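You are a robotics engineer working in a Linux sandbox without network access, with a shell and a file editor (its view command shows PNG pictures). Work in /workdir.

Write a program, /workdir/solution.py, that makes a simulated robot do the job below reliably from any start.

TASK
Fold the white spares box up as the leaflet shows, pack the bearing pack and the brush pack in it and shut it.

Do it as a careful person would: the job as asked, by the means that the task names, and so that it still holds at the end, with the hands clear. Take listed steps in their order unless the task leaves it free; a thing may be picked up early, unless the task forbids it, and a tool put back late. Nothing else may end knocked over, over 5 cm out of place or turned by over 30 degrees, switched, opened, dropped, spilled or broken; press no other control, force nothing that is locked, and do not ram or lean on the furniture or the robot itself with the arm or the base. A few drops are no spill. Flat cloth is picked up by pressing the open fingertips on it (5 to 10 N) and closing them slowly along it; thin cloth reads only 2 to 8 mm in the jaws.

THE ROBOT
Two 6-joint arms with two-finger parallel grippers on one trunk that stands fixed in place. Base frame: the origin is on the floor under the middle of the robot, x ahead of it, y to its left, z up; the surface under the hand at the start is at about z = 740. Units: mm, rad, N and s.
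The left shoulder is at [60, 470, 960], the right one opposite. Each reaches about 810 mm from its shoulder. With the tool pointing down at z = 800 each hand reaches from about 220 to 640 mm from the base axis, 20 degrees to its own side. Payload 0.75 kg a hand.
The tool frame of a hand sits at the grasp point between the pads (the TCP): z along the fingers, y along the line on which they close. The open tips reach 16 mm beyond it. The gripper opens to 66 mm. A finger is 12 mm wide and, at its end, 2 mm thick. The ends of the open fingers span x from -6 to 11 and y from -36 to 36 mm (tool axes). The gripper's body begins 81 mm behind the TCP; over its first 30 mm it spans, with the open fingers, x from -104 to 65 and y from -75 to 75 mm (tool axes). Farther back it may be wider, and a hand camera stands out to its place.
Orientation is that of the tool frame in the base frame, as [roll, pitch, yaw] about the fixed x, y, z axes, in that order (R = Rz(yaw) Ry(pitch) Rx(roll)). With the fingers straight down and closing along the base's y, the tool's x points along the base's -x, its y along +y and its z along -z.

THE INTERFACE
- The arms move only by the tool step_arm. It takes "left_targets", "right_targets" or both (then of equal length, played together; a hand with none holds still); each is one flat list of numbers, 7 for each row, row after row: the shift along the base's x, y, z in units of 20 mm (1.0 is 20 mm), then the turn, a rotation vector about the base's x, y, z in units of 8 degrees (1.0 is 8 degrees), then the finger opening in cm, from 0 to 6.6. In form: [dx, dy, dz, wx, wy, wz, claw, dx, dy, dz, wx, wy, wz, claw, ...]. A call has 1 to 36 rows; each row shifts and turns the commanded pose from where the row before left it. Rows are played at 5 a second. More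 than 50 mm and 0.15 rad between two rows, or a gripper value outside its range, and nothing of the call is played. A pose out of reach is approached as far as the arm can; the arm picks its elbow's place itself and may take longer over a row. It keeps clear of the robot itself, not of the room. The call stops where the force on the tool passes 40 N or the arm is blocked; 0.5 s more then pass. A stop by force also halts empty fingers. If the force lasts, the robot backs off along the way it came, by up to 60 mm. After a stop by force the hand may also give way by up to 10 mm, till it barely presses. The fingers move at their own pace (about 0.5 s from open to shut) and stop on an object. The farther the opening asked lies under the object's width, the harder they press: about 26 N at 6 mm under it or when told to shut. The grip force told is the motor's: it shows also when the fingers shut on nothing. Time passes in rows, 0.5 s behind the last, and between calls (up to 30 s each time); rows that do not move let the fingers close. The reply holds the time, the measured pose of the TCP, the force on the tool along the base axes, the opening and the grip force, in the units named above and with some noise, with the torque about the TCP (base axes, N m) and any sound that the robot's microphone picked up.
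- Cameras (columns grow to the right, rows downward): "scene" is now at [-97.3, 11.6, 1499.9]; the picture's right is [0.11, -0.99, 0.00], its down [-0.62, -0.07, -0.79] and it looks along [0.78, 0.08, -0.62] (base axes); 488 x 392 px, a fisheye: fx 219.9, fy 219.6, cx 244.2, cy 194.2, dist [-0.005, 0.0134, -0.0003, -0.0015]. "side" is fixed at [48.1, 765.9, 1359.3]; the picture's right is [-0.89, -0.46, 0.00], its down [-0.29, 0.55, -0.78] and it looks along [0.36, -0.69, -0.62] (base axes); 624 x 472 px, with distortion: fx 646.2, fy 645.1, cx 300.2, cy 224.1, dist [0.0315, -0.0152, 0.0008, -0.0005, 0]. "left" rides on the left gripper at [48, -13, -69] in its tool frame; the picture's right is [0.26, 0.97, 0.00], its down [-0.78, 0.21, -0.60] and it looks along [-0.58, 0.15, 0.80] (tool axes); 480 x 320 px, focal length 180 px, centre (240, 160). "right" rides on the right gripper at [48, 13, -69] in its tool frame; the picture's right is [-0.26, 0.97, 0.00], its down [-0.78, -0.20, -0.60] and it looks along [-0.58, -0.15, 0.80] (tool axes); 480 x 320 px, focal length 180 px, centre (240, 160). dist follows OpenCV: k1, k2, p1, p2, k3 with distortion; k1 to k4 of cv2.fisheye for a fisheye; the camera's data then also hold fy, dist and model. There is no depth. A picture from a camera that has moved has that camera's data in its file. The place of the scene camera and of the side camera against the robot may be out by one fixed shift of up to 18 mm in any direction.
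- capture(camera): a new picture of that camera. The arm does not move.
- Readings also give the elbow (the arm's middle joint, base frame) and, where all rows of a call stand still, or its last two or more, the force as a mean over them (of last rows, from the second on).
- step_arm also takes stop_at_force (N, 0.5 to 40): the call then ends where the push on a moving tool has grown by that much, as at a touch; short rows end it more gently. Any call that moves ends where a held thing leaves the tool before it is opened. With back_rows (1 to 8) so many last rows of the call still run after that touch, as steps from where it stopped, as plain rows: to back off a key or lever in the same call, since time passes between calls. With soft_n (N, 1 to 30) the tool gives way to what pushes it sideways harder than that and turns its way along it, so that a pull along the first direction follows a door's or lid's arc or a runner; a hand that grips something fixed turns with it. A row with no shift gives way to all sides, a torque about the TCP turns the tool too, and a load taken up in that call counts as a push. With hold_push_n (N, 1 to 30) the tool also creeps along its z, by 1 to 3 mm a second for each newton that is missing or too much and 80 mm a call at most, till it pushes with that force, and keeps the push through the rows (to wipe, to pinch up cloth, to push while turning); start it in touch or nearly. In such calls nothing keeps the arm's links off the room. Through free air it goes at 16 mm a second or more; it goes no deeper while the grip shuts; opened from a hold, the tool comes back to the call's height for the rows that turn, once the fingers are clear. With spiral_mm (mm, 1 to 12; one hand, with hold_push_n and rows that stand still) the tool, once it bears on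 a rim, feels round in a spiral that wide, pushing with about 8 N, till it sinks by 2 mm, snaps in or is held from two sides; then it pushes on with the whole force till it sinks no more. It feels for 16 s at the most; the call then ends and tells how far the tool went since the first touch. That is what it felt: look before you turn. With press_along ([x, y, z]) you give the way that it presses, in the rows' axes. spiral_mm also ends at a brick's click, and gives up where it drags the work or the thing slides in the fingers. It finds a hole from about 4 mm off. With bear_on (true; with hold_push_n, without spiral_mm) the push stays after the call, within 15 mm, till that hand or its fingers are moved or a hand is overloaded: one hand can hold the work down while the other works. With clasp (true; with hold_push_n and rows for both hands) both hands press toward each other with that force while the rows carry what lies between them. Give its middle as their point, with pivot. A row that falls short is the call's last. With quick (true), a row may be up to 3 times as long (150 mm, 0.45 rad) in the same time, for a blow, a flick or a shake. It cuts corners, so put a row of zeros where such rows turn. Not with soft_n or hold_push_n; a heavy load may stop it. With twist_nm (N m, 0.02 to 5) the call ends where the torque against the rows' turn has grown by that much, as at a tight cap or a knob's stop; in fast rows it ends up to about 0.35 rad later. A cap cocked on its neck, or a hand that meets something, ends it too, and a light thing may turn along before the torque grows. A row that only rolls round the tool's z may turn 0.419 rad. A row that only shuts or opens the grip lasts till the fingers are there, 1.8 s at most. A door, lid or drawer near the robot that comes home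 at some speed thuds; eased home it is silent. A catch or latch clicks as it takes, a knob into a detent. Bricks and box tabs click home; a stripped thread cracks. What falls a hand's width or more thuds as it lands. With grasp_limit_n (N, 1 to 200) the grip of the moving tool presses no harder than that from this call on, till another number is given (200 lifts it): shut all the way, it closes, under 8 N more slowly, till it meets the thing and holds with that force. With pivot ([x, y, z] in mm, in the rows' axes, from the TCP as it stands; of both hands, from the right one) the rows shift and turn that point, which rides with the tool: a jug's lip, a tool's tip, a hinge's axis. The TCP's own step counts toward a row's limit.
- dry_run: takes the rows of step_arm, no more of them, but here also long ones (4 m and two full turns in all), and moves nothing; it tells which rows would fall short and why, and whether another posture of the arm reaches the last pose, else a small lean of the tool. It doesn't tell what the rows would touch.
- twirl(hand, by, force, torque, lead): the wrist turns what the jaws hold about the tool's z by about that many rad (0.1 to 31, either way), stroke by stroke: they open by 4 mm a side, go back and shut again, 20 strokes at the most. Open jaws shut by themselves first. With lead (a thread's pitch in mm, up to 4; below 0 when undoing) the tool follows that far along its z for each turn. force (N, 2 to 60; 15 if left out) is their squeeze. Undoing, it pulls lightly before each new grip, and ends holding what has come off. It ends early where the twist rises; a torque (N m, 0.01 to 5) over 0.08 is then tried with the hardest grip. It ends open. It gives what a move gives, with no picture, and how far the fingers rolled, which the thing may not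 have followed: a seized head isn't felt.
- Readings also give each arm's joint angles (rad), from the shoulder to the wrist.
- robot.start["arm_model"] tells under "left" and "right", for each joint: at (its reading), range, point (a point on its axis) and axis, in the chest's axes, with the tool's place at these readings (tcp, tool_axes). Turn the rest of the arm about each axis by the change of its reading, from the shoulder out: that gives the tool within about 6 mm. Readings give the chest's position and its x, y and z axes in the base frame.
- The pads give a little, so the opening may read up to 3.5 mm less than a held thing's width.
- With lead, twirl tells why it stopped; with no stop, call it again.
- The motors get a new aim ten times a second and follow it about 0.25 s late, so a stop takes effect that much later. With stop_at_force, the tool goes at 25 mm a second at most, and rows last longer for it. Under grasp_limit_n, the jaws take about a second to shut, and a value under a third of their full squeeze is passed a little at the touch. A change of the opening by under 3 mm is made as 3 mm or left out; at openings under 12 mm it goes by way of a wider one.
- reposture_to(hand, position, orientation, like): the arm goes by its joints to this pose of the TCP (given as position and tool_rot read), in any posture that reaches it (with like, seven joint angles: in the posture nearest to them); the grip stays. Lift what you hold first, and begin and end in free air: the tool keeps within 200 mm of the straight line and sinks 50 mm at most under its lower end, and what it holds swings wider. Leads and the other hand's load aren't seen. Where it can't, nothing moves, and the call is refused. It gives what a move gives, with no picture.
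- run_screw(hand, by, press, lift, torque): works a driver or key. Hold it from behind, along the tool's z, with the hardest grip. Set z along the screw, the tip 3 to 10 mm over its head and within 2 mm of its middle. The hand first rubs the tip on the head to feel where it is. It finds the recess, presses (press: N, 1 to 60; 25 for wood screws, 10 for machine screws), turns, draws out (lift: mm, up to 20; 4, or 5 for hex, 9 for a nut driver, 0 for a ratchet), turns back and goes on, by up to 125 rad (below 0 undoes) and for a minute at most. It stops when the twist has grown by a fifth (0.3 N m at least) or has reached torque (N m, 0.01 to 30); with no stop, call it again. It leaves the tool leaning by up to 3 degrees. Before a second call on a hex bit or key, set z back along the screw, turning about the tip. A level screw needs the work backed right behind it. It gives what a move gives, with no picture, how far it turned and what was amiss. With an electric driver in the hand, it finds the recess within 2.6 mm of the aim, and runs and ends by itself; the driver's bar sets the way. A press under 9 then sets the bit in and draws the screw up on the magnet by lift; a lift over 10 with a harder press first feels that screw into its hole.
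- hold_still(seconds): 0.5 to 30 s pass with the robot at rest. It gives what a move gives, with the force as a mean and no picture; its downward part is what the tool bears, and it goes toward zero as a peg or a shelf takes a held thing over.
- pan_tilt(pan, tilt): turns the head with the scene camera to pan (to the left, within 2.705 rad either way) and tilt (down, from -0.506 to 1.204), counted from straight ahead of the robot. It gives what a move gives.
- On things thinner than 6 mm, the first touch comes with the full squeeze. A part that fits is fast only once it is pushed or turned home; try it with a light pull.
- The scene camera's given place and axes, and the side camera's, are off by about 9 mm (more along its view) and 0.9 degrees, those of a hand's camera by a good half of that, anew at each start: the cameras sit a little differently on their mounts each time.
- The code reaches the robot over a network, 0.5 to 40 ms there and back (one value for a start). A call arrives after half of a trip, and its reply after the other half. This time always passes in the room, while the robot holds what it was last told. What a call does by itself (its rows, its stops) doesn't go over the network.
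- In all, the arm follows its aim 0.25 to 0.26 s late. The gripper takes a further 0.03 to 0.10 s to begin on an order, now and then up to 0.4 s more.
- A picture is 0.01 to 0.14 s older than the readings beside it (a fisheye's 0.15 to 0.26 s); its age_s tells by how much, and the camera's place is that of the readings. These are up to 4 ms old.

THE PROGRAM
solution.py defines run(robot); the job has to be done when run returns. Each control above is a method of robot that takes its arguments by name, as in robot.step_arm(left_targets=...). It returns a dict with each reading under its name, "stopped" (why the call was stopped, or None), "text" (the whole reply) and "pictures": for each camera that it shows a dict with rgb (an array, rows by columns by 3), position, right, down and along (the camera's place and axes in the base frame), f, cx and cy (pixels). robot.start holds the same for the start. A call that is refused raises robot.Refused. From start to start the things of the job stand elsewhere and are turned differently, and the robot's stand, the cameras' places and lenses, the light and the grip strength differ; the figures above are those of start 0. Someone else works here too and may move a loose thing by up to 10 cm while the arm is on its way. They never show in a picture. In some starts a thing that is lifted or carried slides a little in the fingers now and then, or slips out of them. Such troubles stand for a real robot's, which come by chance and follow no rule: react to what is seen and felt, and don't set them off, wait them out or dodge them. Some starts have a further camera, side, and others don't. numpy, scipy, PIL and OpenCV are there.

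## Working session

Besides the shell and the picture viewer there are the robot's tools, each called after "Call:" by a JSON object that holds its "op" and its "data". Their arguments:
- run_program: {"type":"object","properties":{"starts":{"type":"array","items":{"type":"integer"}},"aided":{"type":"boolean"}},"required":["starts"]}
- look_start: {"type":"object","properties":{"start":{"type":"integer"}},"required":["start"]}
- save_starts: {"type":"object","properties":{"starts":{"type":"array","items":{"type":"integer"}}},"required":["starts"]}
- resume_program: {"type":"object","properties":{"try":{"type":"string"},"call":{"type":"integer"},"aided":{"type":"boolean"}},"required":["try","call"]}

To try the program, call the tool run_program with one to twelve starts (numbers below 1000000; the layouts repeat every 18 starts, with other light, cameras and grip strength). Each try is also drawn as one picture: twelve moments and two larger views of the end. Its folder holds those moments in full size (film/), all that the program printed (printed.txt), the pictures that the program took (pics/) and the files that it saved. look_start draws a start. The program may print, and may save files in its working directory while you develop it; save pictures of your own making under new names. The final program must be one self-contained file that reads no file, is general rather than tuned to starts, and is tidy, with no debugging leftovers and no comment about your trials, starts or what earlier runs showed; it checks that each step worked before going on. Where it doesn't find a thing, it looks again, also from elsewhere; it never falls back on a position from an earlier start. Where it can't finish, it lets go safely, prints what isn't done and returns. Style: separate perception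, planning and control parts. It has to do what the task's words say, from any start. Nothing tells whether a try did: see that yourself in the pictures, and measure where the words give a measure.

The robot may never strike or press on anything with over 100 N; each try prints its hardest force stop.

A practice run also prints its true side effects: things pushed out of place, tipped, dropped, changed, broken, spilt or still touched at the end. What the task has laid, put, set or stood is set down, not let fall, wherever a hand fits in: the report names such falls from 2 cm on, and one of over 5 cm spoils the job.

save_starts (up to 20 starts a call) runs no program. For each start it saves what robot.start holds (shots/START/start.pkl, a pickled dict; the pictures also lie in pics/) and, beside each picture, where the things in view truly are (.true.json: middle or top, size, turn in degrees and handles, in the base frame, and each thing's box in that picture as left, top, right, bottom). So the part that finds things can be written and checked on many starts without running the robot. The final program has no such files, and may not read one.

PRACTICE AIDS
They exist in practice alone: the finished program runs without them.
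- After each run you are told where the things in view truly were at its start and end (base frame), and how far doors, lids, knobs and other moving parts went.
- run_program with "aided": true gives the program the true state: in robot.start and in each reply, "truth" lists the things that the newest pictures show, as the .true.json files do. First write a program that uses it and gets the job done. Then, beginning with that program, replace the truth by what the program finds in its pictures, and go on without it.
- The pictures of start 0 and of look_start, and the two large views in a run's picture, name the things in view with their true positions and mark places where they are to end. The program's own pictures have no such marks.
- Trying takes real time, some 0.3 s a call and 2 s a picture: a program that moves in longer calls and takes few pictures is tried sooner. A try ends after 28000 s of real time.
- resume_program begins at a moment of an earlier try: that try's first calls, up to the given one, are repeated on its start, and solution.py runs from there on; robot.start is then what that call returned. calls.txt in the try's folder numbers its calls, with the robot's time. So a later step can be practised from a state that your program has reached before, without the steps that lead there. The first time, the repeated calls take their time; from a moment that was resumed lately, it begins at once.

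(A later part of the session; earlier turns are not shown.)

Call:
{"op": "run_program", "data": {"starts": [0], "aided": true}}

```text
start 0: the program ran to its end; ended at 10 s after 11 calls; force stops 0; side effects: none; picture: runs/003_start0/film.png
truly, at the start (base frame, mm): white spares box middle [426.0, 119.0, 741.0], turned -10.0 degrees; bearing pack middle [370.0, -135.0, 748.0], turned -9.0 degrees; white spares box inside top [427.0, 121.0, 743.0], turned -10.0 degrees; brush pack middle [488.0, -161.0, 748.0], turned -16.0 degrees; white spares box left side middle [319.0, 138.0, 741.0], turned to -0.0 degrees (shut 90.0, open 0.0); white spares box back wall middle [445.0, 227.0, 741.0], turned to -0.0 degrees (shut 90.0, open 0.0); white spares box left back ear middle [338.0, 244.0, 741.0], turned to 0.0 degrees (shut 90.0, open 0.0); white spares box front wall middle [407.0, 11.0, 741.0], turned to -0.0 degrees (shut 90.0, open 0.0); white spares box left front ear middle [300.0, 32.0, 741.0], turned to -0.0 degrees (shut 90.0, open 0.0); white spares box right side middle [534.0, 100.0, 741.0], turned to -0.0 degrees (shut 90.0, open 0.0); white spares box right back ear middle [552.0, 206.0, 741.0], turned to 0.0 degrees (shut 90.0, open 0.0); white spares box lid middle [463.0, 329.0, 741.0], turned to 0.0 degrees (shut 90.0, open 0.0); white spares box left lid wing middle [367.0, 349.0, 741.0], turned to 0.0 degrees (shut 90.0, open 0.0); white spares box wall top middle [402.0, -19.0, 741.0], turned to -0.0 degrees (shut 90.0, open 0.0); white spares box inner wall middle [396.0, -49.0, 741.0], turned to -0.0 degrees (shut 90.0, open 0.0); white spares box right front ear middle [515.0, -6.0, 741.0], turned to -0.0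 degrees (shut 90.0, open 0.0)
truly, at the end (base frame, mm): white spares box middle [426.0, 119.0, 741.0], turned -10.0 degrees; bearing pack middle [370.0, -135.0, 748.0], turned -9.0 degrees; white spares box inside top [427.0, 121.0, 743.0], turned -10.0 degrees; brush pack middle [488.0, -161.0, 748.0], turned -16.0 degrees; white spares box left side middle [319.0, 138.0, 741.0], turned to -0.0 degrees (shut 90.0, open 0.0); white spares box back wall middle [445.0, 227.0, 741.0], turned to -0.0 degrees (shut 90.0, open 0.0); white spares box left back ear middle [338.0, 244.0, 741.0], turned to 0.0 degrees (shut 90.0, open 0.0); white spares box front wall middle [407.0, 11.0, 741.0], turned to -0.0 degrees (shut 90.0, open 0.0); white spares box right side middle [534.0, 100.0, 741.0], turned to -0.0 degrees (shut 90.0, open 0.0); white spares box left front ear middle [300.0, 32.0, 741.0], turned to -0.0 degrees (shut 90.0, open 0.0); white spares box right back ear middle [552.0, 206.0, 741.0], turned to 0.0 degrees (shut 90.0, open 0.0); white spares box wall top middle [402.0, -19.0, 741.0], turned to -0.0 degrees (shut 90.0, open 0.0); white spares box lid middle [463.0, 329.0, 741.0], turned to 0.0 degrees (shut 90.0, open 0.0); white spares box left lid wing middle [367.0, 349.0, 741.0], turned to 0.0 degrees (shut 90.0, open 0.0); white spares box right front ear middle [515.0, -6.0, 741.0], turned to -0.0 degrees (shut 90.0, open 0.0); white spares box inner wall middle [396.0, -49.0, 741.0], turned to -0.0 degrees (shut 90.0, open 0.0)
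truly, parts that move: white spares box left side turns from 90 (shut) to 0 (open) degrees: -0 at the start, -0 to -0 on the way, -0 at the end; white spares box back wall turns from 90 (shut) to 0 (open) degrees: -0 at the start, -0 to -0 on the way, -0 at the end; white spares box left back ear turns from 90 (shut) to 0 (open) degrees: 0 at the start, 0 to 0 on the way, 0 at the end; white spares box front wall turns from 90 (shut) to 0 (open) degrees: -0 at the start, -0 to -0 on the way, -0 at the end; white spares box left front ear turns from 90 (shut) to 0 (open) degrees: -0 at the start, -0 to -0 on the way, -0 at the end; white spares box right side turns from 90 (shut) to 0 (open) degrees: -0 at the start, -0 to -0 on the way, -0 at the end; white spares box right back ear turns from 90 (shut) to 0 (open) degrees: 0 at the start, 0 to 0 on the way, 0 at the end; white spares box lid turns from 90 (shut) to 0 (open) degrees: 0 at the start, 0 to 0 on the way, 0 at the end
ame': 'white spares box left side', 'centre': [319.0, 138.0, 741.0], 'moves': 'turns', 'axis': [0.17, 0.98, 0.0], 'pivot': [346.0, 133.0, 741.0], 'now': -0.0, 'shut_open': [90.0, 0.0]}, {'name': 'white spares box back wall', 'centre': [445.0, 227.0, 741.0], 'moves': 'turns', 'axis': [0.98, -0.17, 0.0], 'pivot': [441.0, 199.0, 741.0], 'now': -0.0, 'shut_open': [90.0, 0.0]}, {'name': 'white spares box left back ear', 'centre': [338.0, 244.0, 741.0], 'handles': [[352.0, 264.0, 741.0]], 'moves': 'turns', 'axis': [0.98, -0.17, 0.0], 'pivot': [332.0, 215.0, 741.0], 'now': 0.0, 'shut_open': [90.0, 0.0]}, {'name': 'white spares box front wall', 'centre': [407.0, 11.0, 741.0], 'moves': 'turns', 'axis': [-0.98, 0.17, 0.0], 'pivot': [412.0, 39.0, 741.0], 'now': -0.0, 'shut_open': [90.0, 0.0]}, {'name': 'white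 spares box right side', 'centre': [534.0, 100.0, 741.0], 'moves': 'turns', 'axis': [-0.17, -0.98, 0.0], 'pivot': [507.0, 105.0, 741.0], 'now': -0.0, 'shut_open': [90.0, 0.0]}, {'name': 'white spares box left front ear', 'centre': [300.0, 32.0, 741.0], 'handles': [[307.0, 8.0, 741.0]], 'moves': 'turns', 'axis': [-0.98, 0.17, 0.0], 'pivot': [305.0, 61.0, 741.0], 'now': -0.0, 'shut_open': [90.0, 0.0]}, {'name': 'white spares box right back ear', 'centre': [552.0, 206.0, 741.0], 'handles': [[552.0, 229.0, 741.0]], 'moves': 'turns', 'axis': [0.98, -0.17, 0.0], 'pivot': [548.0, 177.0, 741.0], 'now': 0.0, 'shut_open': [90.0, 0.0]}, {'name': 'white spares box wall top', 'centre': [402.0, -19.0, 741.0], 'moves': 'turns', 'axis': [-0.98, 0.17, 0.0], 'pivot': [402.0, -15.0, 741.0], 'now': -0.0, 'shut_open': [90.0, 0.0]}, {'name': 'white spares box lid', 'centre': [463.0, 329.0, 741.0], 'moves': 'turns', 'axis': [0.98, -0.17, 0.0], 'pivot': [450.0, 254.0, 741.0], 'now': 0.0, 'shut_open': [90.0, 0.0]}, {'name': 'white spares box left lid wing', 'centre': [367.0, 349.0, 741.0], 'handles': [[352.0, 366.0, 741.0]], 'moves': 'turns', 'axis': [0.17, 0.98, 0.0], 'pivot': [388.0, 343.0, 741.0], 'now': 0.0, 'shut_open': [90.0, 0.0]}, {'name': 'white spares box right front ear', 'centre': [515.0, -6.0, 741.0], 'handles': [[507.0, -27.0, 741.0]], 'moves': 'turns', 'axis': [-0.98, 0.17, 0.0], 'pivot': [521.0, 23.0, 741.0], 'now': -0.0, 'shut_open': [90.0, 0.0]}, {'name': 'white spares box inner wall', 'centre': [396.0, -49.0, 741.0], 'handles': [[393.0, -68.0, 741.0]], 'moves': 'turns', 'axis': [-0.98, 0.17, 0.0], 'pivot': [401.0, -22.0, 741.0], 'now': -0.0, 'shut_open': [90.0, 0.0]}]
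```

```bash
cd /workdir; ls runs/003_start0 runs/003_start0/*/; cat runs/003_start0/calls.txt | cut -c1-200; grep -v "^{'name" runs/003_start0/printed.txt | grep -v "^\[{'name"| head -70 | cut -c1-250
```

```text
runs/003_start0:
calls.txt
film
film.png
pics
printed.txt
solution.py

runs/003_start0/film/:
00_0s.png
01_0s.png
02_0s.png
03_5s.png
04_5s.png
05_5s.png
06_5s.png
07_5s.png
08_5s.png
09_10s.png
10_10s.png
11_10s.png

runs/003_start0/pics/:
000_left.json
000_left.png
000_right.json
000_right.png
000_scene.json
000_scene.png
000_side.json
000_side.png
005_left.json
005_left.png
007_left.json
007_left.png
009_left.json
009_left.png
011_side.json
011_side.png
012_left.json
012_left.png
1 1.2 s pan_tilt
2 3.4 s step_arm
3 5.3 s step_arm
4 5.3 s capture
5 6.4 s step_arm
6 6.4 s capture
7 7.8 s step_arm
8 7.8 s capture
9 9.9 s step_arm
10 9.9 s capture
11 9.9 s capture
['Refused', 'start']
cmd [ 300. -300. 1000.] [3.142 0.    3.142]
clock: 3.4
left_position: [384.4, 165.4, 983.1]
left_tool_rot: [3.131, -0.009, 3.14]
left_force: [0.9, 0.3, 1.2]
left_wrist_torque: [0.05, 0.1, -0.04]
left_width: 66.1
left_finger_force: 0.1
left_joint angles: [0.754, 0.321, 0.0, 1.395, -0.002, 1.442, 0.752]
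left_elbow: [170.0, 367.0, 1226.1]
right_position: [299.9, -299.6, 1002.0]
right_tool_rot: [-3.138, -0.01, -3.141]
right_force: [3.9, 2.3, 1.4]
right_wrist_torque: [-0.11, 0.09, 0.04]
right_width: 66.1
right_finger_force: 0.0
right_joint angles: [0.614, -0.185, 0.0, 1.97, 0.003, 1.367, 0.614]
right_elbow: [62.9, -468.1, 1265.9]
right joints allow a turn about the tool's z of: [2.443, -3.665]
chest position: [-0.1, 0.0, 959.9]
chest axes: [[1.0, 0.0, 0.0], [0.0, 1.0, 0.0], [0.0, 0.0, 1.0]]
head pan, tilt: [0.201, 0.899]
[]
cmd [520. 100. 930.] [-3.142  0.436  2.705]
clock: 5.3
left_position: [515.4, 101.1, 929.6]
left_tool_rot: [-3.131, 0.42, 2.707]
left_force: [-4.9, 4.5, 0.2]
left_wrist_torque: [0.07, 0.15, 0.02]
left_width: 66.1
left_finger_force: 0.1
left_joint angles: [0.716, 0.581, 0.0, 1.213, -0.127, 0.944, 0.332]
left_elbow: [222.1, 329.0, 1178.0]
right_position: [299.5, -299.8, 1001.9]
right_tool_rot: [-3.14, -0.01, -3.14]
right_force: [3.3, 3.5, 1.0]
right_wrist_torque: [-0.11, 0.07, -0.04]
right_width: 66.1
right_finger_force: 0.1
right_joint angles: [0.614, -0.187, 0.0, 1.974, 0.007, 1.365, 0.611]
right_elbow: [61.9, -468.0, 1266.0]
left joints allow a turn about the tool's z of: [3.316, -2.618]
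chest position: [-0.1, 0.0, 959.9]
chest axes: [[1.0, 0.0, 0.0], [0.0, 1.0, 0.0], [0.0, 0.0, 1.0]]
head pan, tilt: [0.201, 0.899]
[]
cmd [570. 150. 900.] [-3.142  0.436  2.705]
clock: 6.4
left_position: [565.8, 152.6, 898.6]
left_tool_rot: [-3.131, 0.424, 2.709]
left_force: [-6.4, 4.5, 0.1]
left_wrist_torque: [0.1, 0.1, -0.01]
left_width: 66.1
left_finger_force: 0.0
left_joint angles: [0.576, 0.642, 0.0, 1.211, -0.065, 0.869, 0.171]
left_elbow: [251.0, 345.9, 1164.0]
right_position: [299.4, -299.9, 1001.9]
right_tool_rot: [-3.14, -0.01, -3.14]
right_force: [3.2, 2.6, 0.7]
right_wrist_torque: [-0.09, 0.04, 0.02]
right_width: 66.1
right_finger_force: 0.1
right_joint angles: [0.614, -0.187, 0.0, 1.974, 0.007, 1.365, 0.611]
right_elbow: [61.9, -468.0, 1266.0]
left joints allow a turn about the tool's z of: [3.142, -2.793]
chest position: [-0.1, 0.0, 959.9]
chest axes: [[1.0, 0.0, 0.0], [0.0, 1.0, 0.0], [0.0, 0.0, 1.0]]
head pan, tilt: [0.201, 0.899]
[]
```

View /workdir/runs/003_start0/film.png

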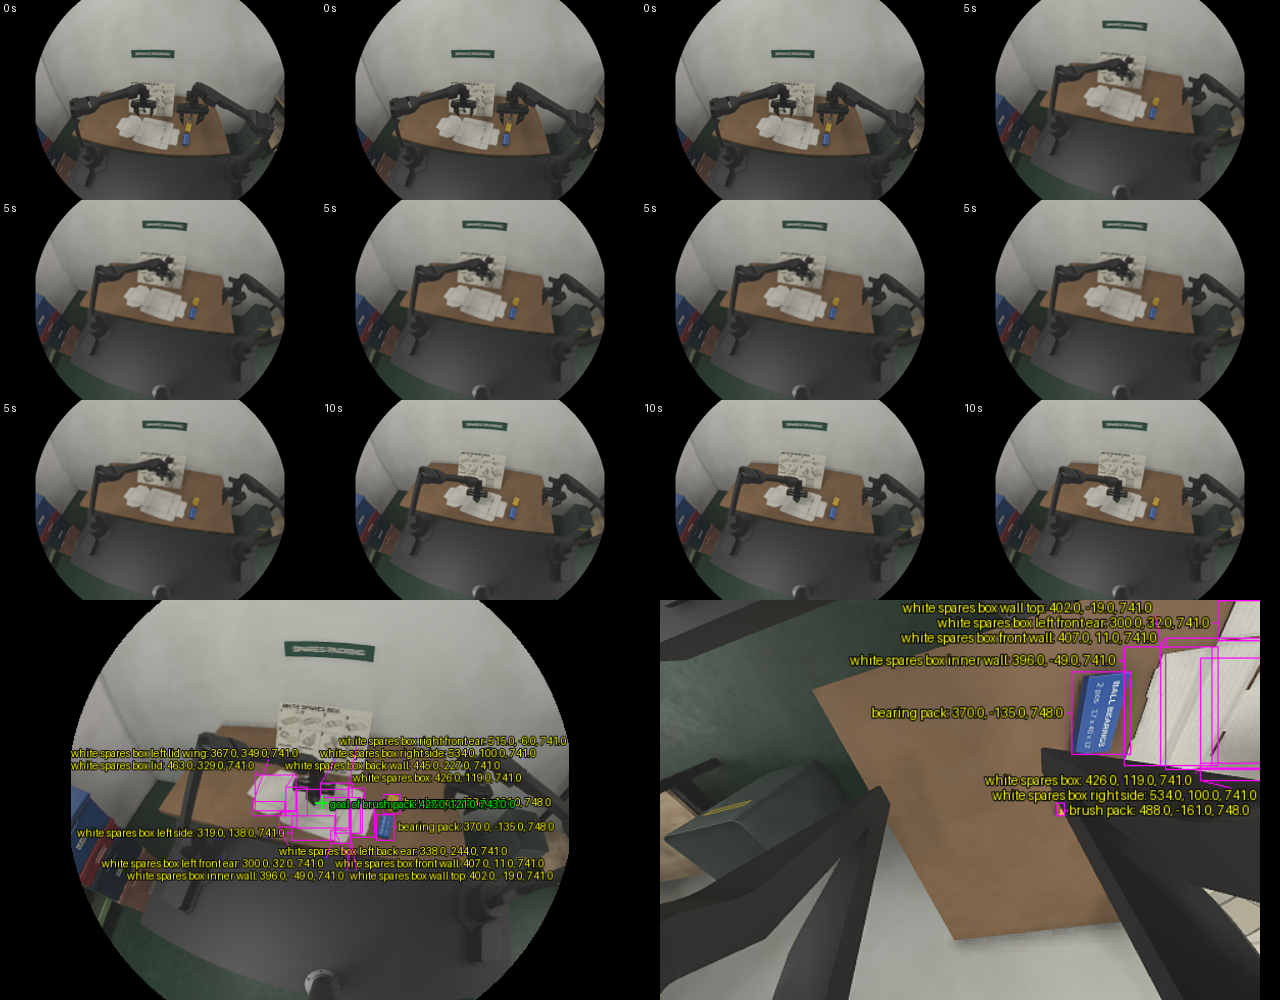

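```bash
cd /workdir; python3 -c "
import cv2,numpy as np
d='runs/003_start0/pics/'
a=[cv2.resize(cv2.imread(d+f)[::-1,::-1],None,fx=1.6,fy=1.6,interpolation=cv2.INTER_CUBIC) for f in ['005_left.png','007_left.png','009_left.png','012_left.png']]
cv2.imwrite('tmp/m.png',np.vstack([np.hstack(a[:2]),np.hstack(a[2:])]))
cv2.imwrite('tmp/side.png',cv2.resize(cv2.imread(d+'011_side.png'),None,fx=2,fy=2,interpolation=cv2.INTER_CUBIC))
"
```

```text
(no output)
```

View /workdir/tmp/m.png

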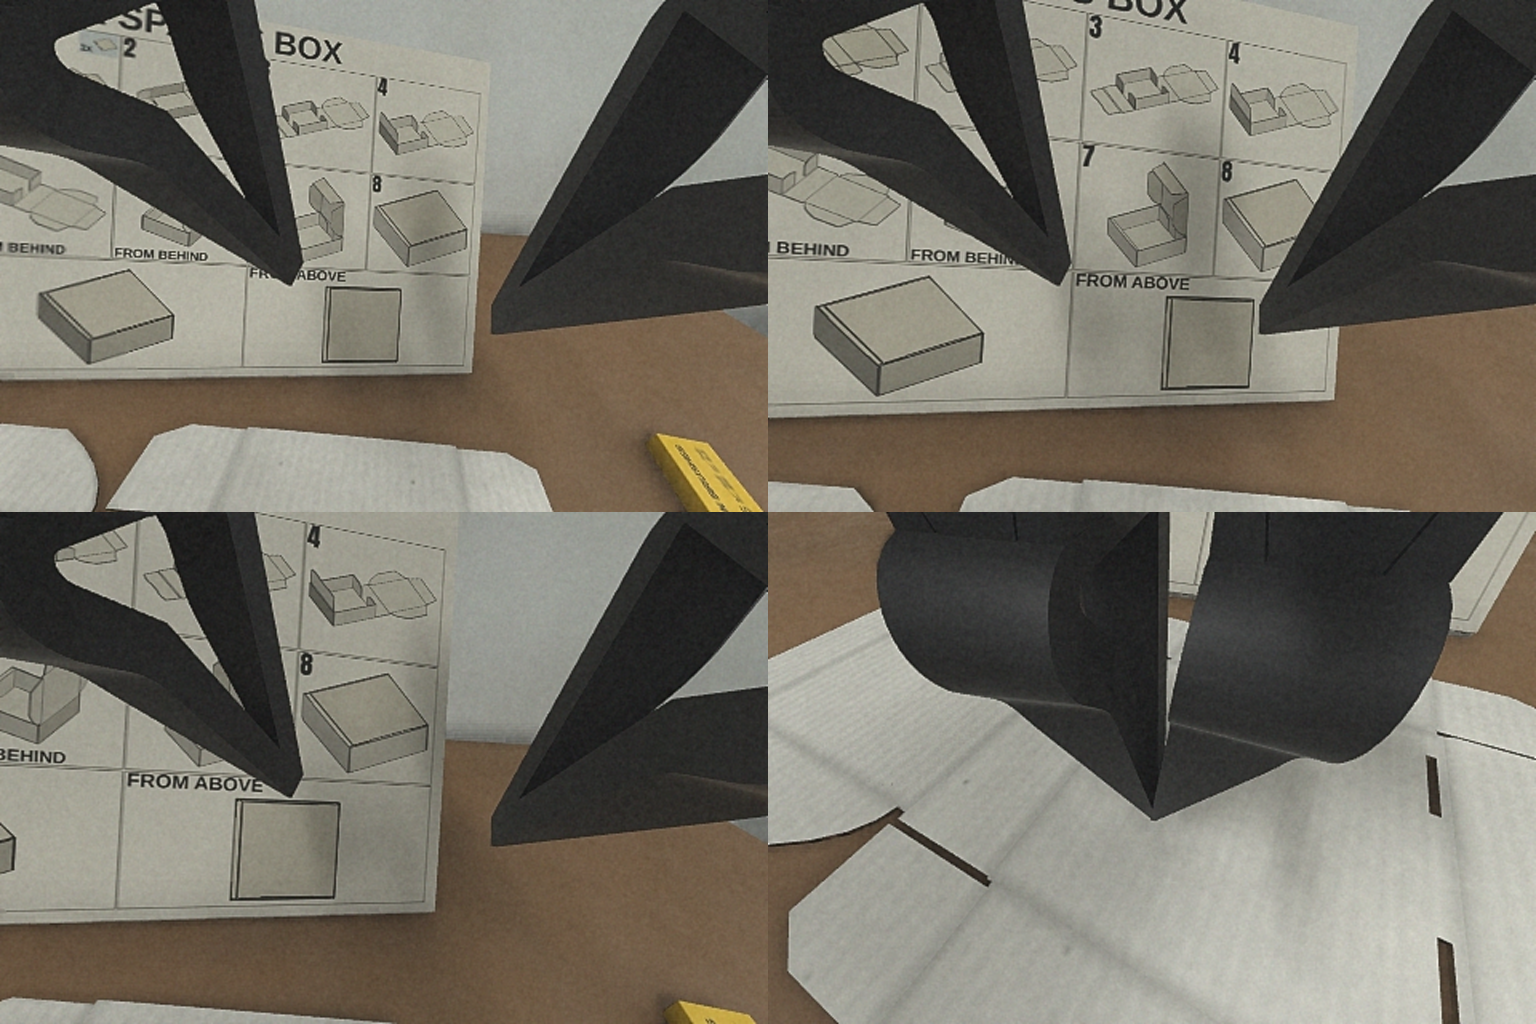

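View /workdir/tmp/side.png

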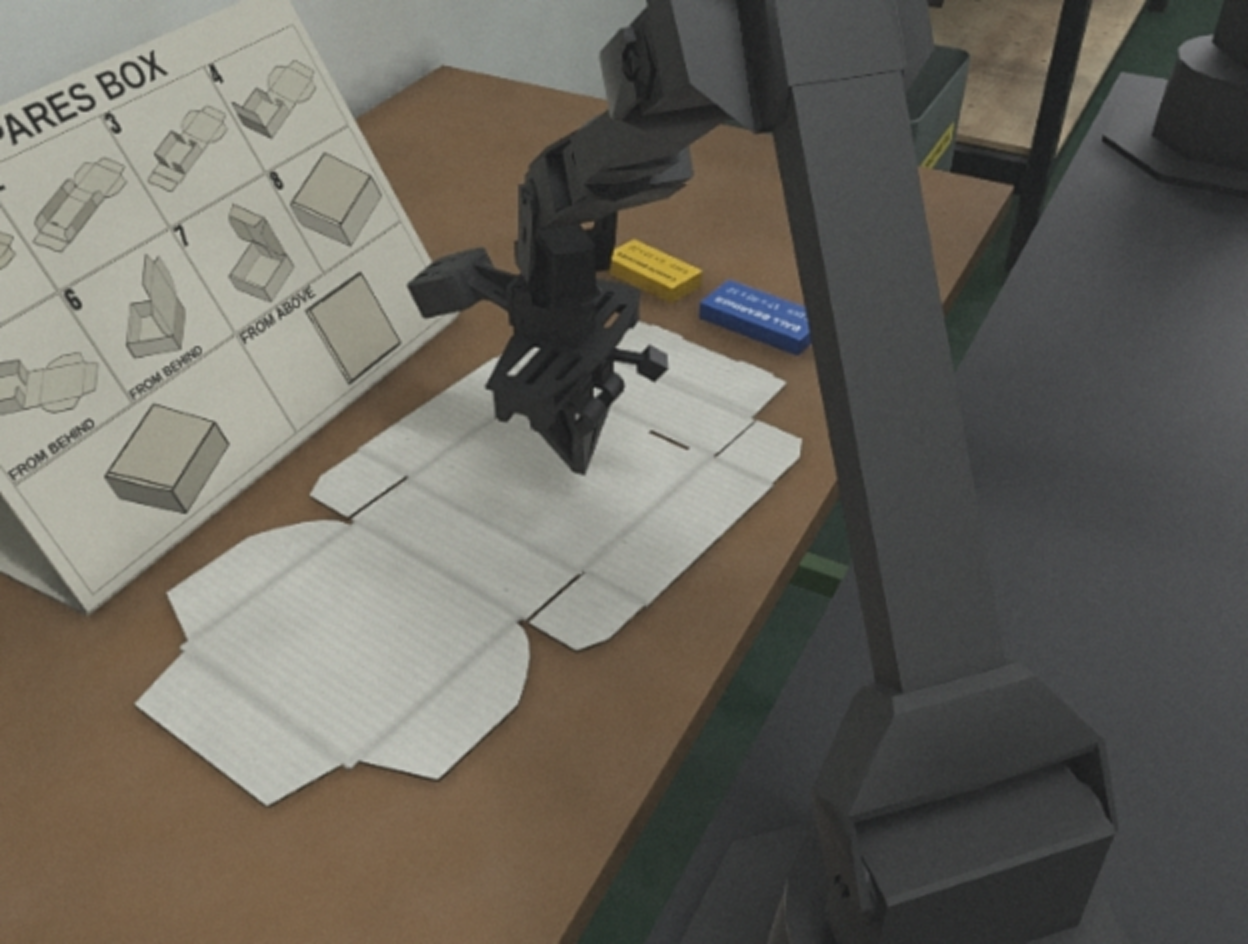

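```bash
cd /workdir; mkdir -p dev; cat > dev/camlib.py <<'EOF'
import numpy as np, cv2, json, pickle
from scipy.spatial.transform import Rotation as Rot
def project(c,P):
    P=np.asarray(P,float); R=np.array([c['right'],c['down'],c['along']],float)
    q=(P-np.array(c['position']))@R.T
    x,y,z=q[...,0],q[...,1],q[...,2]
    fy=c.get('fy',c['f'])
    if c.get('model')=='fisheye':
        r=np.hypot(x,y)+1e-9; t=np.arctan2(r,z); k=c['dist']
        td=t*(1+k[0]*t**2+k[1]*t**4+k[2]*t**6+k[3]*t**8)
        a,b=x/r*td,y/r*td
    else:
        z=np.where(z>1,z,np.nan)
        a,b=x/z,y/z
        if 'dist' in c:
            k1,k2,p1,p2,k3=c['dist']; r2=a*a+b*b; s=1+k1*r2+k2*r2**2+k3*r2**3
            a,b=a*s+2*p1*a*b+p2*(r2+2*a*a), b*s+p1*(r2+2*b*b)+2*p2*a*b
    return np.stack([c['f']*a+c['cx'],fy*b+c['cy']],-1)
def rectify(c,xr,yr,z,s=1.0,T=None):
    xs=np.arange(xr[0],xr[1],1/s); ys=np.arange(yr[0],yr[1],1/s)
    X,Y=np.meshgrid(xs,ys,indexing='ij')
    P=np.stack([X,Y,np.full_like(X,z)],-1)
    if T is not None: P=P@T[:3,:3].T+T[:3,3]
    uv=np.nan_to_num(project(c,P),nan=-10).astype(np.float32)
    return cv2.remap(c['rgb'],uv[...,0],uv[...,1],cv2.INTER_CUBIC)
def load(i): return pickle.load(open(f'/workdir/shots/{i}/start.pkl','rb'))
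def truth(i):
    import glob
    th={}
    for f in glob.glob(f'/workdir/shots/{i}/pics/*.true.json'):
        for t in json.load(open(f))['things']: th[t['name'].replace('white spares box ','')]=t
    return th
def loadpic(path):
    c=json.load(open(path[:-4]+'.json')); c['rgb']=cv2.imread(path)[...,::-1].copy(); return c
def boxT(th):
    b=np.array(th['white spares box']['centre']); l=np.array(th['lid']['centre']); w=np.array(th['inner wall']['centre'])
    d=l-w; a=np.arctan2(-d[0],d[1])
    T=np.eye(4); T[:3,:3]=Rot.from_euler('z',a).as_matrix(); T[:3,3]=[b[0],b[1],740]; return T
EOF
python3 -c "
import sys; sys.path.insert(0,'dev')
from camlib import *
acc={}
for i in range(18):
    th=truth(i); T=boxT(th)
    for n,t in th.items():
        if 'pack' in n: continue
        for k in ['centre','pivot','handles','top']:
            if k in t:
                p=np.array(t[k]).reshape(-1,3)[0]; acc.setdefault((n,k),[]).append((p-T[:3,3])@T[:3,:3])
for k,v in acc.items(): print(k,np.mean(v,0).round(1),len(v))
ims=[]
for i in range(18):
    s=load(i); ims.append(rectify(s['pictures']['scene'],(50,900),(-700,750),740,0.25)[::-1,::-1])
    print(i,s['pictures']['side']['position'],s['pictures']['scene']['position'],s['chest position'])
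cv2.imwrite('tmp/m.png',np.vstack([np.hstack(ims[r*4:r*4+4]) for r in range(4)])[...,::-1])
"
```

```text
Traceback (most recent call last):
  File "<string>", line 6, in <module>
    th=truth(i); T=boxT(th)
                   ~~~~^^^^
  File "/workdir/dev/camlib.py", line 36, in boxT
    b=np.array(th['white spares box']['centre']); l=np.array(th['lid']['centre']); w=np.array(th['inner wall']['centre'])
                                                                                              ~~^^^^^^^^^^^^^^
KeyError: 'inner wall'
```

View /workdir/tmp/m.png

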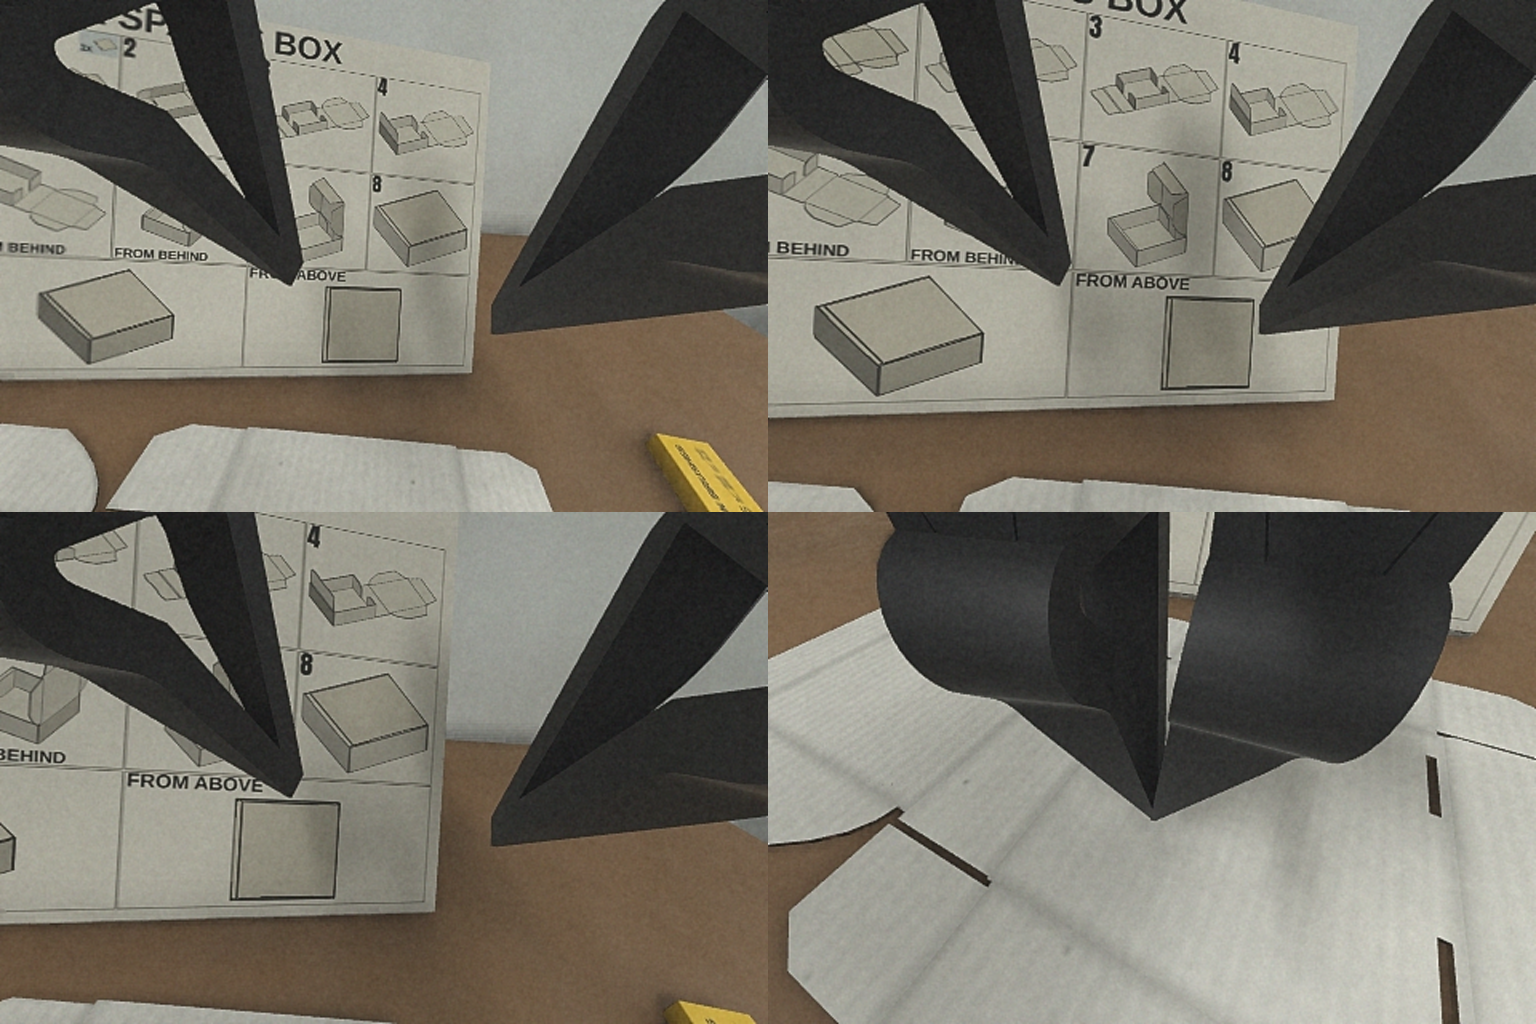

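```bash
cd /workdir; rm tmp/m.png; sed -i "s/w=np.array(th\['inner wall'\]\['centre'\])/w=np.array(th.get('inner wall',th['white spares box'])['centre'])/" dev/camlib.py
python3 -c "
import sys; sys.path.insert(0,'dev')
from camlib import *
acc={}
for i in range(18):
    th=truth(i); T=boxT(th)
    for n,t in th.items():
        if 'pack' in n: continue
        for k in ['centre','pivot','handles','top']:
            if k in t:
                p=np.array(t[k]).reshape(-1,3)[0]; acc.setdefault((n,k),[]).append((p-T[:3,3])@T[:3,:3])
for k,v in acc.items(): print(k,np.mean(v,0).round(1),len(v))
ims=[]
for i in range(18):
    s=load(i); ims.append(rectify(s['pictures']['scene'],(50,900),(-700,750),740,0.25)[::-1,::-1])
    print(i,s['pictures']['side']['position'],s['pictures']['scene']['position'],s['chest position'])
cv2.imwrite('tmp/m.png',np.vstack([np.hstack(ims[r*4:r*4+4]) for r in range(4)])[...,::-1])
"
```

```text
('white spares box', 'centre') [0. 0. 1.] 18
('inside', 'top') [-0.1  1.6  3. ] 18
('left side', 'centre') [-1.092e+02  1.000e-01  1.000e+00] 18
('left side', 'pivot') [-81.5   0.    1. ] 18
('back wall', 'centre') [  0.  109.3   1. ] 18
('back wall', 'pivot') [-0.1 81.6  1. ] 18
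('left back ear', 'centre') [-109.   107.6    1. ] 18
('left back ear', 'pivot') [-109.7   78.3    1. ] 18
('left back ear', 'handles') [-98.1 130.2   1.1] 18
('front wall', 'centre') [  -0.2 -109.4    1.1] 18
('front wall', 'pivot') [ -0.  -81.6   1.1] 18
('left front ear', 'centre') [-109.1 -107.5    1.1] 18
('left front ear', 'pivot') [-109.7  -78.1    1.1] 18
('left front ear', 'handles') [ -98.1 -130.2    1.1] 18
('right side', 'centre') [109.2   0.    1. ] 18
('right side', 'pivot') [81.4  0.   1. ] 18
('right back ear', 'centre') [108.9 107.6   1. ] 17
('right back ear', 'pivot') [109.6  78.3   1. ] 17
('right back ear', 'handles') [104.6 130.1   1.1] 17
('lid', 'centre') [-1.000e-01  2.133e+02  1.000e+00] 18
('lid', 'pivot') [-1.000e-01  1.365e+02  1.000e+00] 18
('left lid wing', 'centre') [-98.2 216.6   1. ] 17
('left lid wing', 'pivot') [-77.  213.4   1. ] 17
('left lid wing', 'handles') [-116.   229.8    1. ] 17
('wall top', 'centre') [ 1.000e-01 -1.401e+02  1.100e+00] 18
('wall top', 'pivot') [-1.000e-01 -1.367e+02  1.100e+00] 18
('inner wall', 'centre') [-1.000e-01 -1.707e+02  1.100e+00] 17
('inner wall', 'pivot') [-1.000e-01 -1.434e+02  1.100e+00] 17
('inner wall', 'handles') [-1.000e-01 -1.899e+02  1.100e+00] 17
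('right front ear', 'centre') [ 108.9 -107.6    1.1] 17
('right front ear', 'pivot') [109.8 -78.2   1. ] 17
('right front ear', 'handles') [ 104.7 -130.1    1.1] 17
('right lid wing', 'centre') [ 98.  216.5   1. ] 3
('right lid wing', 'pivot') [ 76.9 213.5   1. ] 3
('right lid wing', 'handles') [115.9 230.3   1. ] 3
0 [  48.1  765.9 1359.3] [ -97.3   11.6 1499.9] [-0.1, 0.0, 959.9]
1 [ 338.   671.7 1458.8] [-103.   -46.5 1507.8] [-0.0, -0.1, 959.9]
2 [  63.1  725.2 1442.4] [-132.3   37.2 1464.2] [-0.2, 0.0, 960.1]
3 [  35.2  722.  1351.1] [-117.2  -35.5 1478.3] [-0.3, -0.0, 960.1]
4 [  109.5 -1322.8  1670.7] [-146.7  -29.3 1451.5] [0.0, 0.1, 960.0]
5 [  54.8  838.1 1354. ] [-140.1    4.6 1451.5] [0.2, -0.1, 959.9]
6 [ 644.9 -550.  1418.4] [-144.1   27.4 1452.5] [0.0, 0.1, 960.0]
7 [ 694.5 -432.3 1525.5] [-151.1  -37.  1451.5] [0.1, 0.1, 960.0]
8 [  -79.6 -1044.9  1925.3] [-149.   -38.7 1453.3] [-0.0, -0.0, 960.0]
9 [ 100.6  722.4 1359. ] [ -92.1   -4.7 1510.2] [0.1, 0.1, 959.8]
10 [ 131.8 -436.7 1538.8] [-136.2  -37.3 1461.1] [0.1, -0.0, 959.9]
11 [ 274.6  814.8 1352.4] [ -99.7  -31.5 1502.9] [-0.1, -0.1, 960.1]
12 [ -13.2 -294.2 1596.7] [-125.7   16.5 1463.7] [0.1, -0.0, 959.9]
13 [ 323.1  754.9 1430.8] [-102.3   26.6 1495.5] [0.2, 0.0, 960.2]
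14 [ 188.   623.5 1590.2] [-142.    16.4 1451.5] [0.0, 0.0, 960.0]
15 [ -82.4 -420.8 1461.2] [-107.    31.7 1490.2] [0.1, -0.1, 959.9]
16 [  90.5 -381.7 1615.1] [-132.8   11.6 1457.2] [0.1, -0.2, 960.0]
17 [  19.9 1384.7 1724.8] [-9.6100e+01 -1.0000e+00  1.5011e+03] [-0.1, 0.1, 959.8]
```

View /workdir/tmp/m.png

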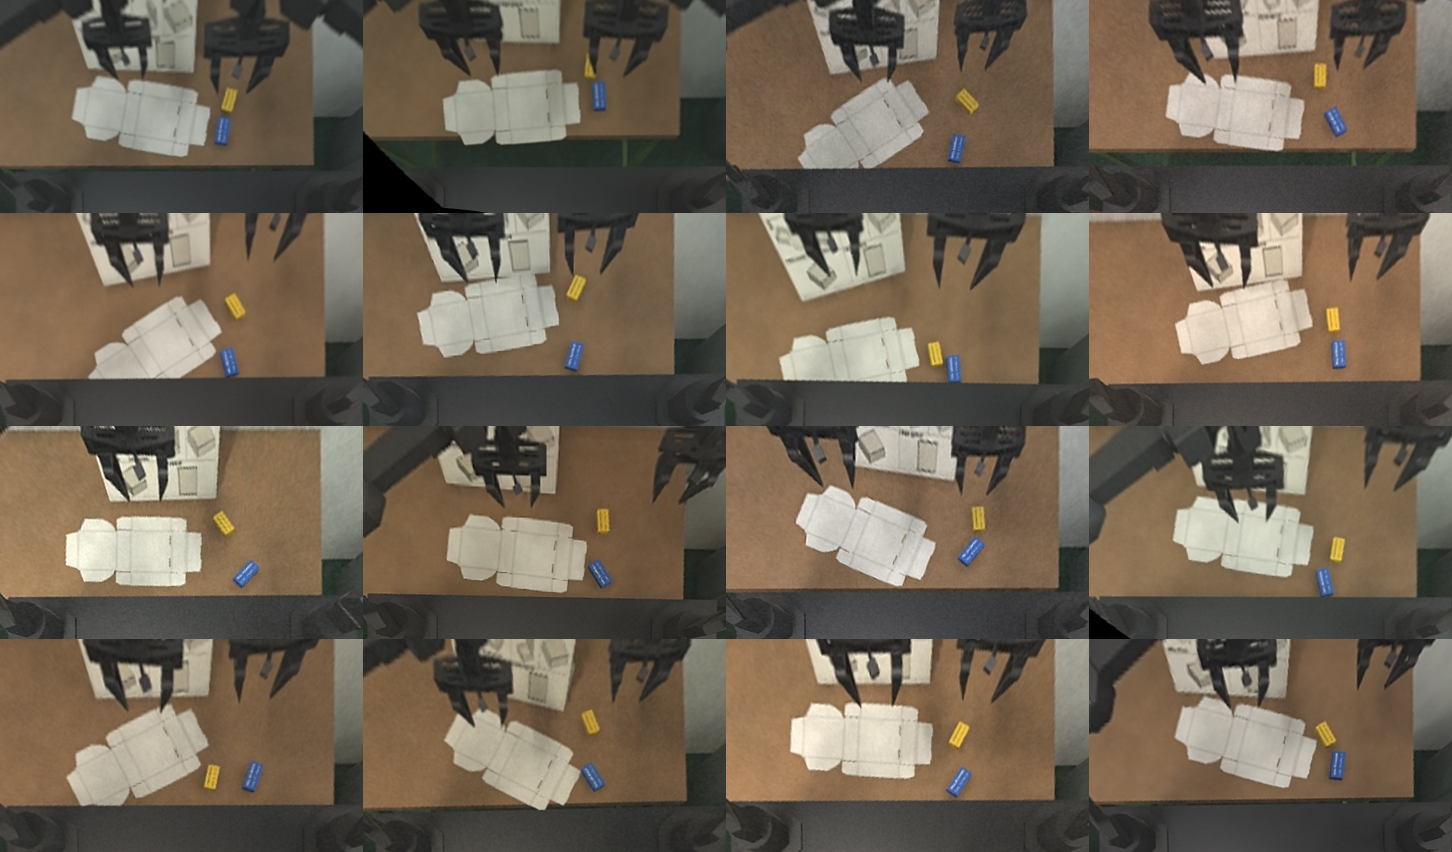

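```bash
cd /workdir; python3 -c "
import sys; sys.path.insert(0,'dev')
from camlib import *
i=0
s=load(i); T=boxT(truth(i))
im=rectify(s['pictures']['side'],(-170,170),(-230,370),743,2.5,T).copy()
for u in range(-150,170,50):
    cv2.line(im,(0,int((u+170)*2.5)),(1500,int((u+170)*2.5)),(255,0,0),1); cv2.putText(im,str(u),(0,int((u+170)*2.5)),0,0.5,(255,255,0))
for v in range(-200,370,50):
    cv2.line(im,(int((v+230)*2.5),0),(int((v+230)*2.5),850),(255,0,0),1); cv2.putText(im,str(v),(int((v+230)*2.5),15),0,0.5,(255,255,0))
cv2.imwrite('tmp/m.png',im[...,::-1])
"
```

```text
(no output)
```

View /workdir/tmp/m.png

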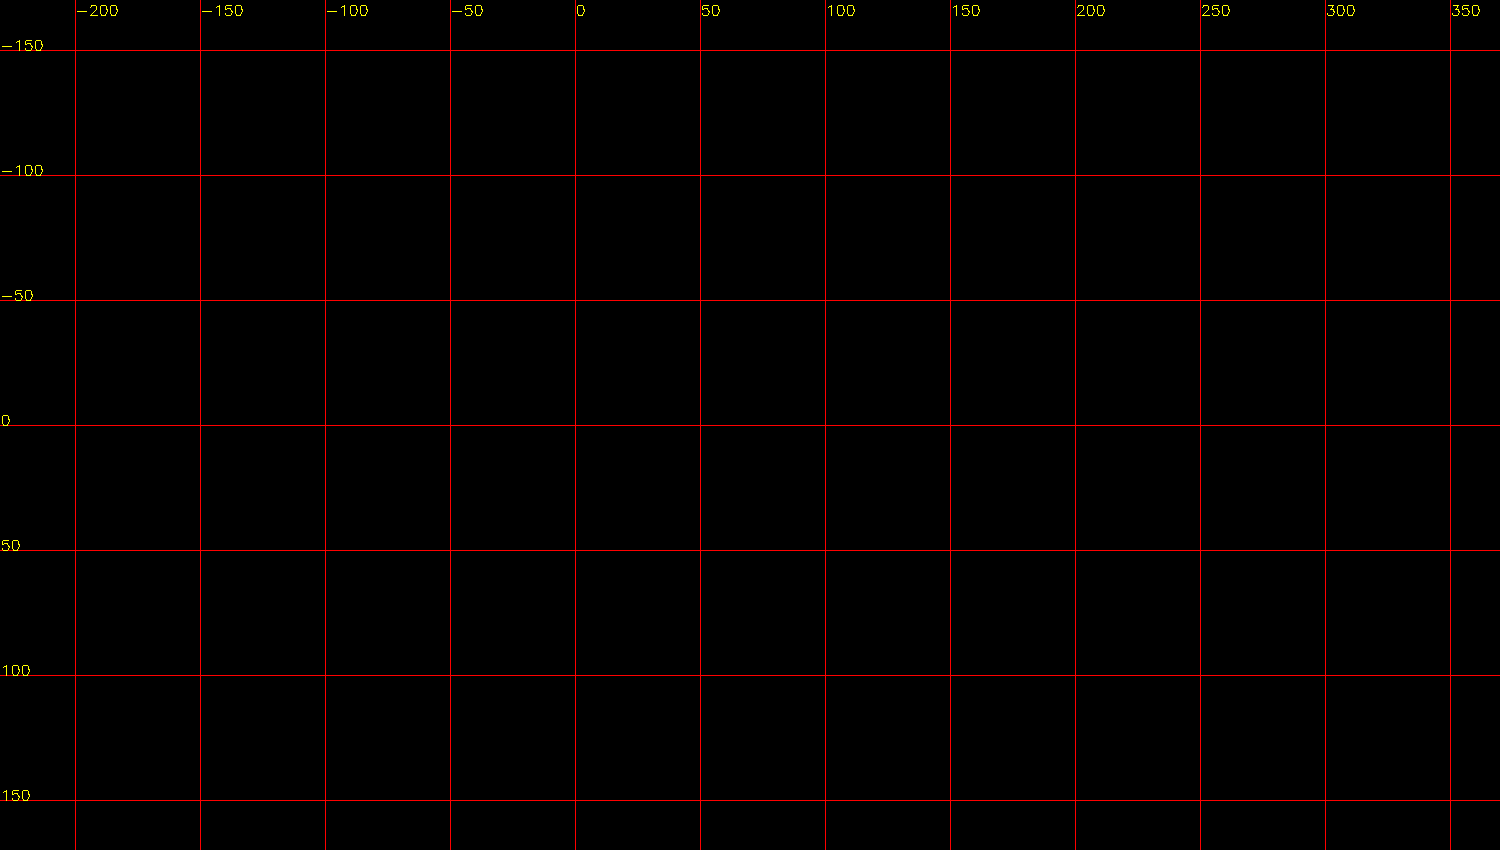

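```bash
cd /workdir; python3 -c "
import sys; sys.path.insert(0,'dev')
from camlib import *
i=0
s=load(i); T=boxT(truth(i))
im=rectify(s['pictures']['side'],(-170,170),(-230,370),3,2.5,T).copy()
for u in range(-150,170,50):
    cv2.line(im,(0,int((u+170)*2.5)),(1500,int((u+170)*2.5)),(255,0,0),1); cv2.putText(im,str(u),(0,int((u+170)*2.5)),0,0.5,(255,255,0))
for v in range(-200,370,50):
    cv2.line(im,(int((v+230)*2.5),0),(int((v+230)*2.5),850),(255,0,0),1); cv2.putText(im,str(v),(int((v+230)*2.5),15),0,0.5,(255,255,0))
cv2.imwrite('tmp/m.png',im[...,::-1])
"
```

```text
(no output)
```

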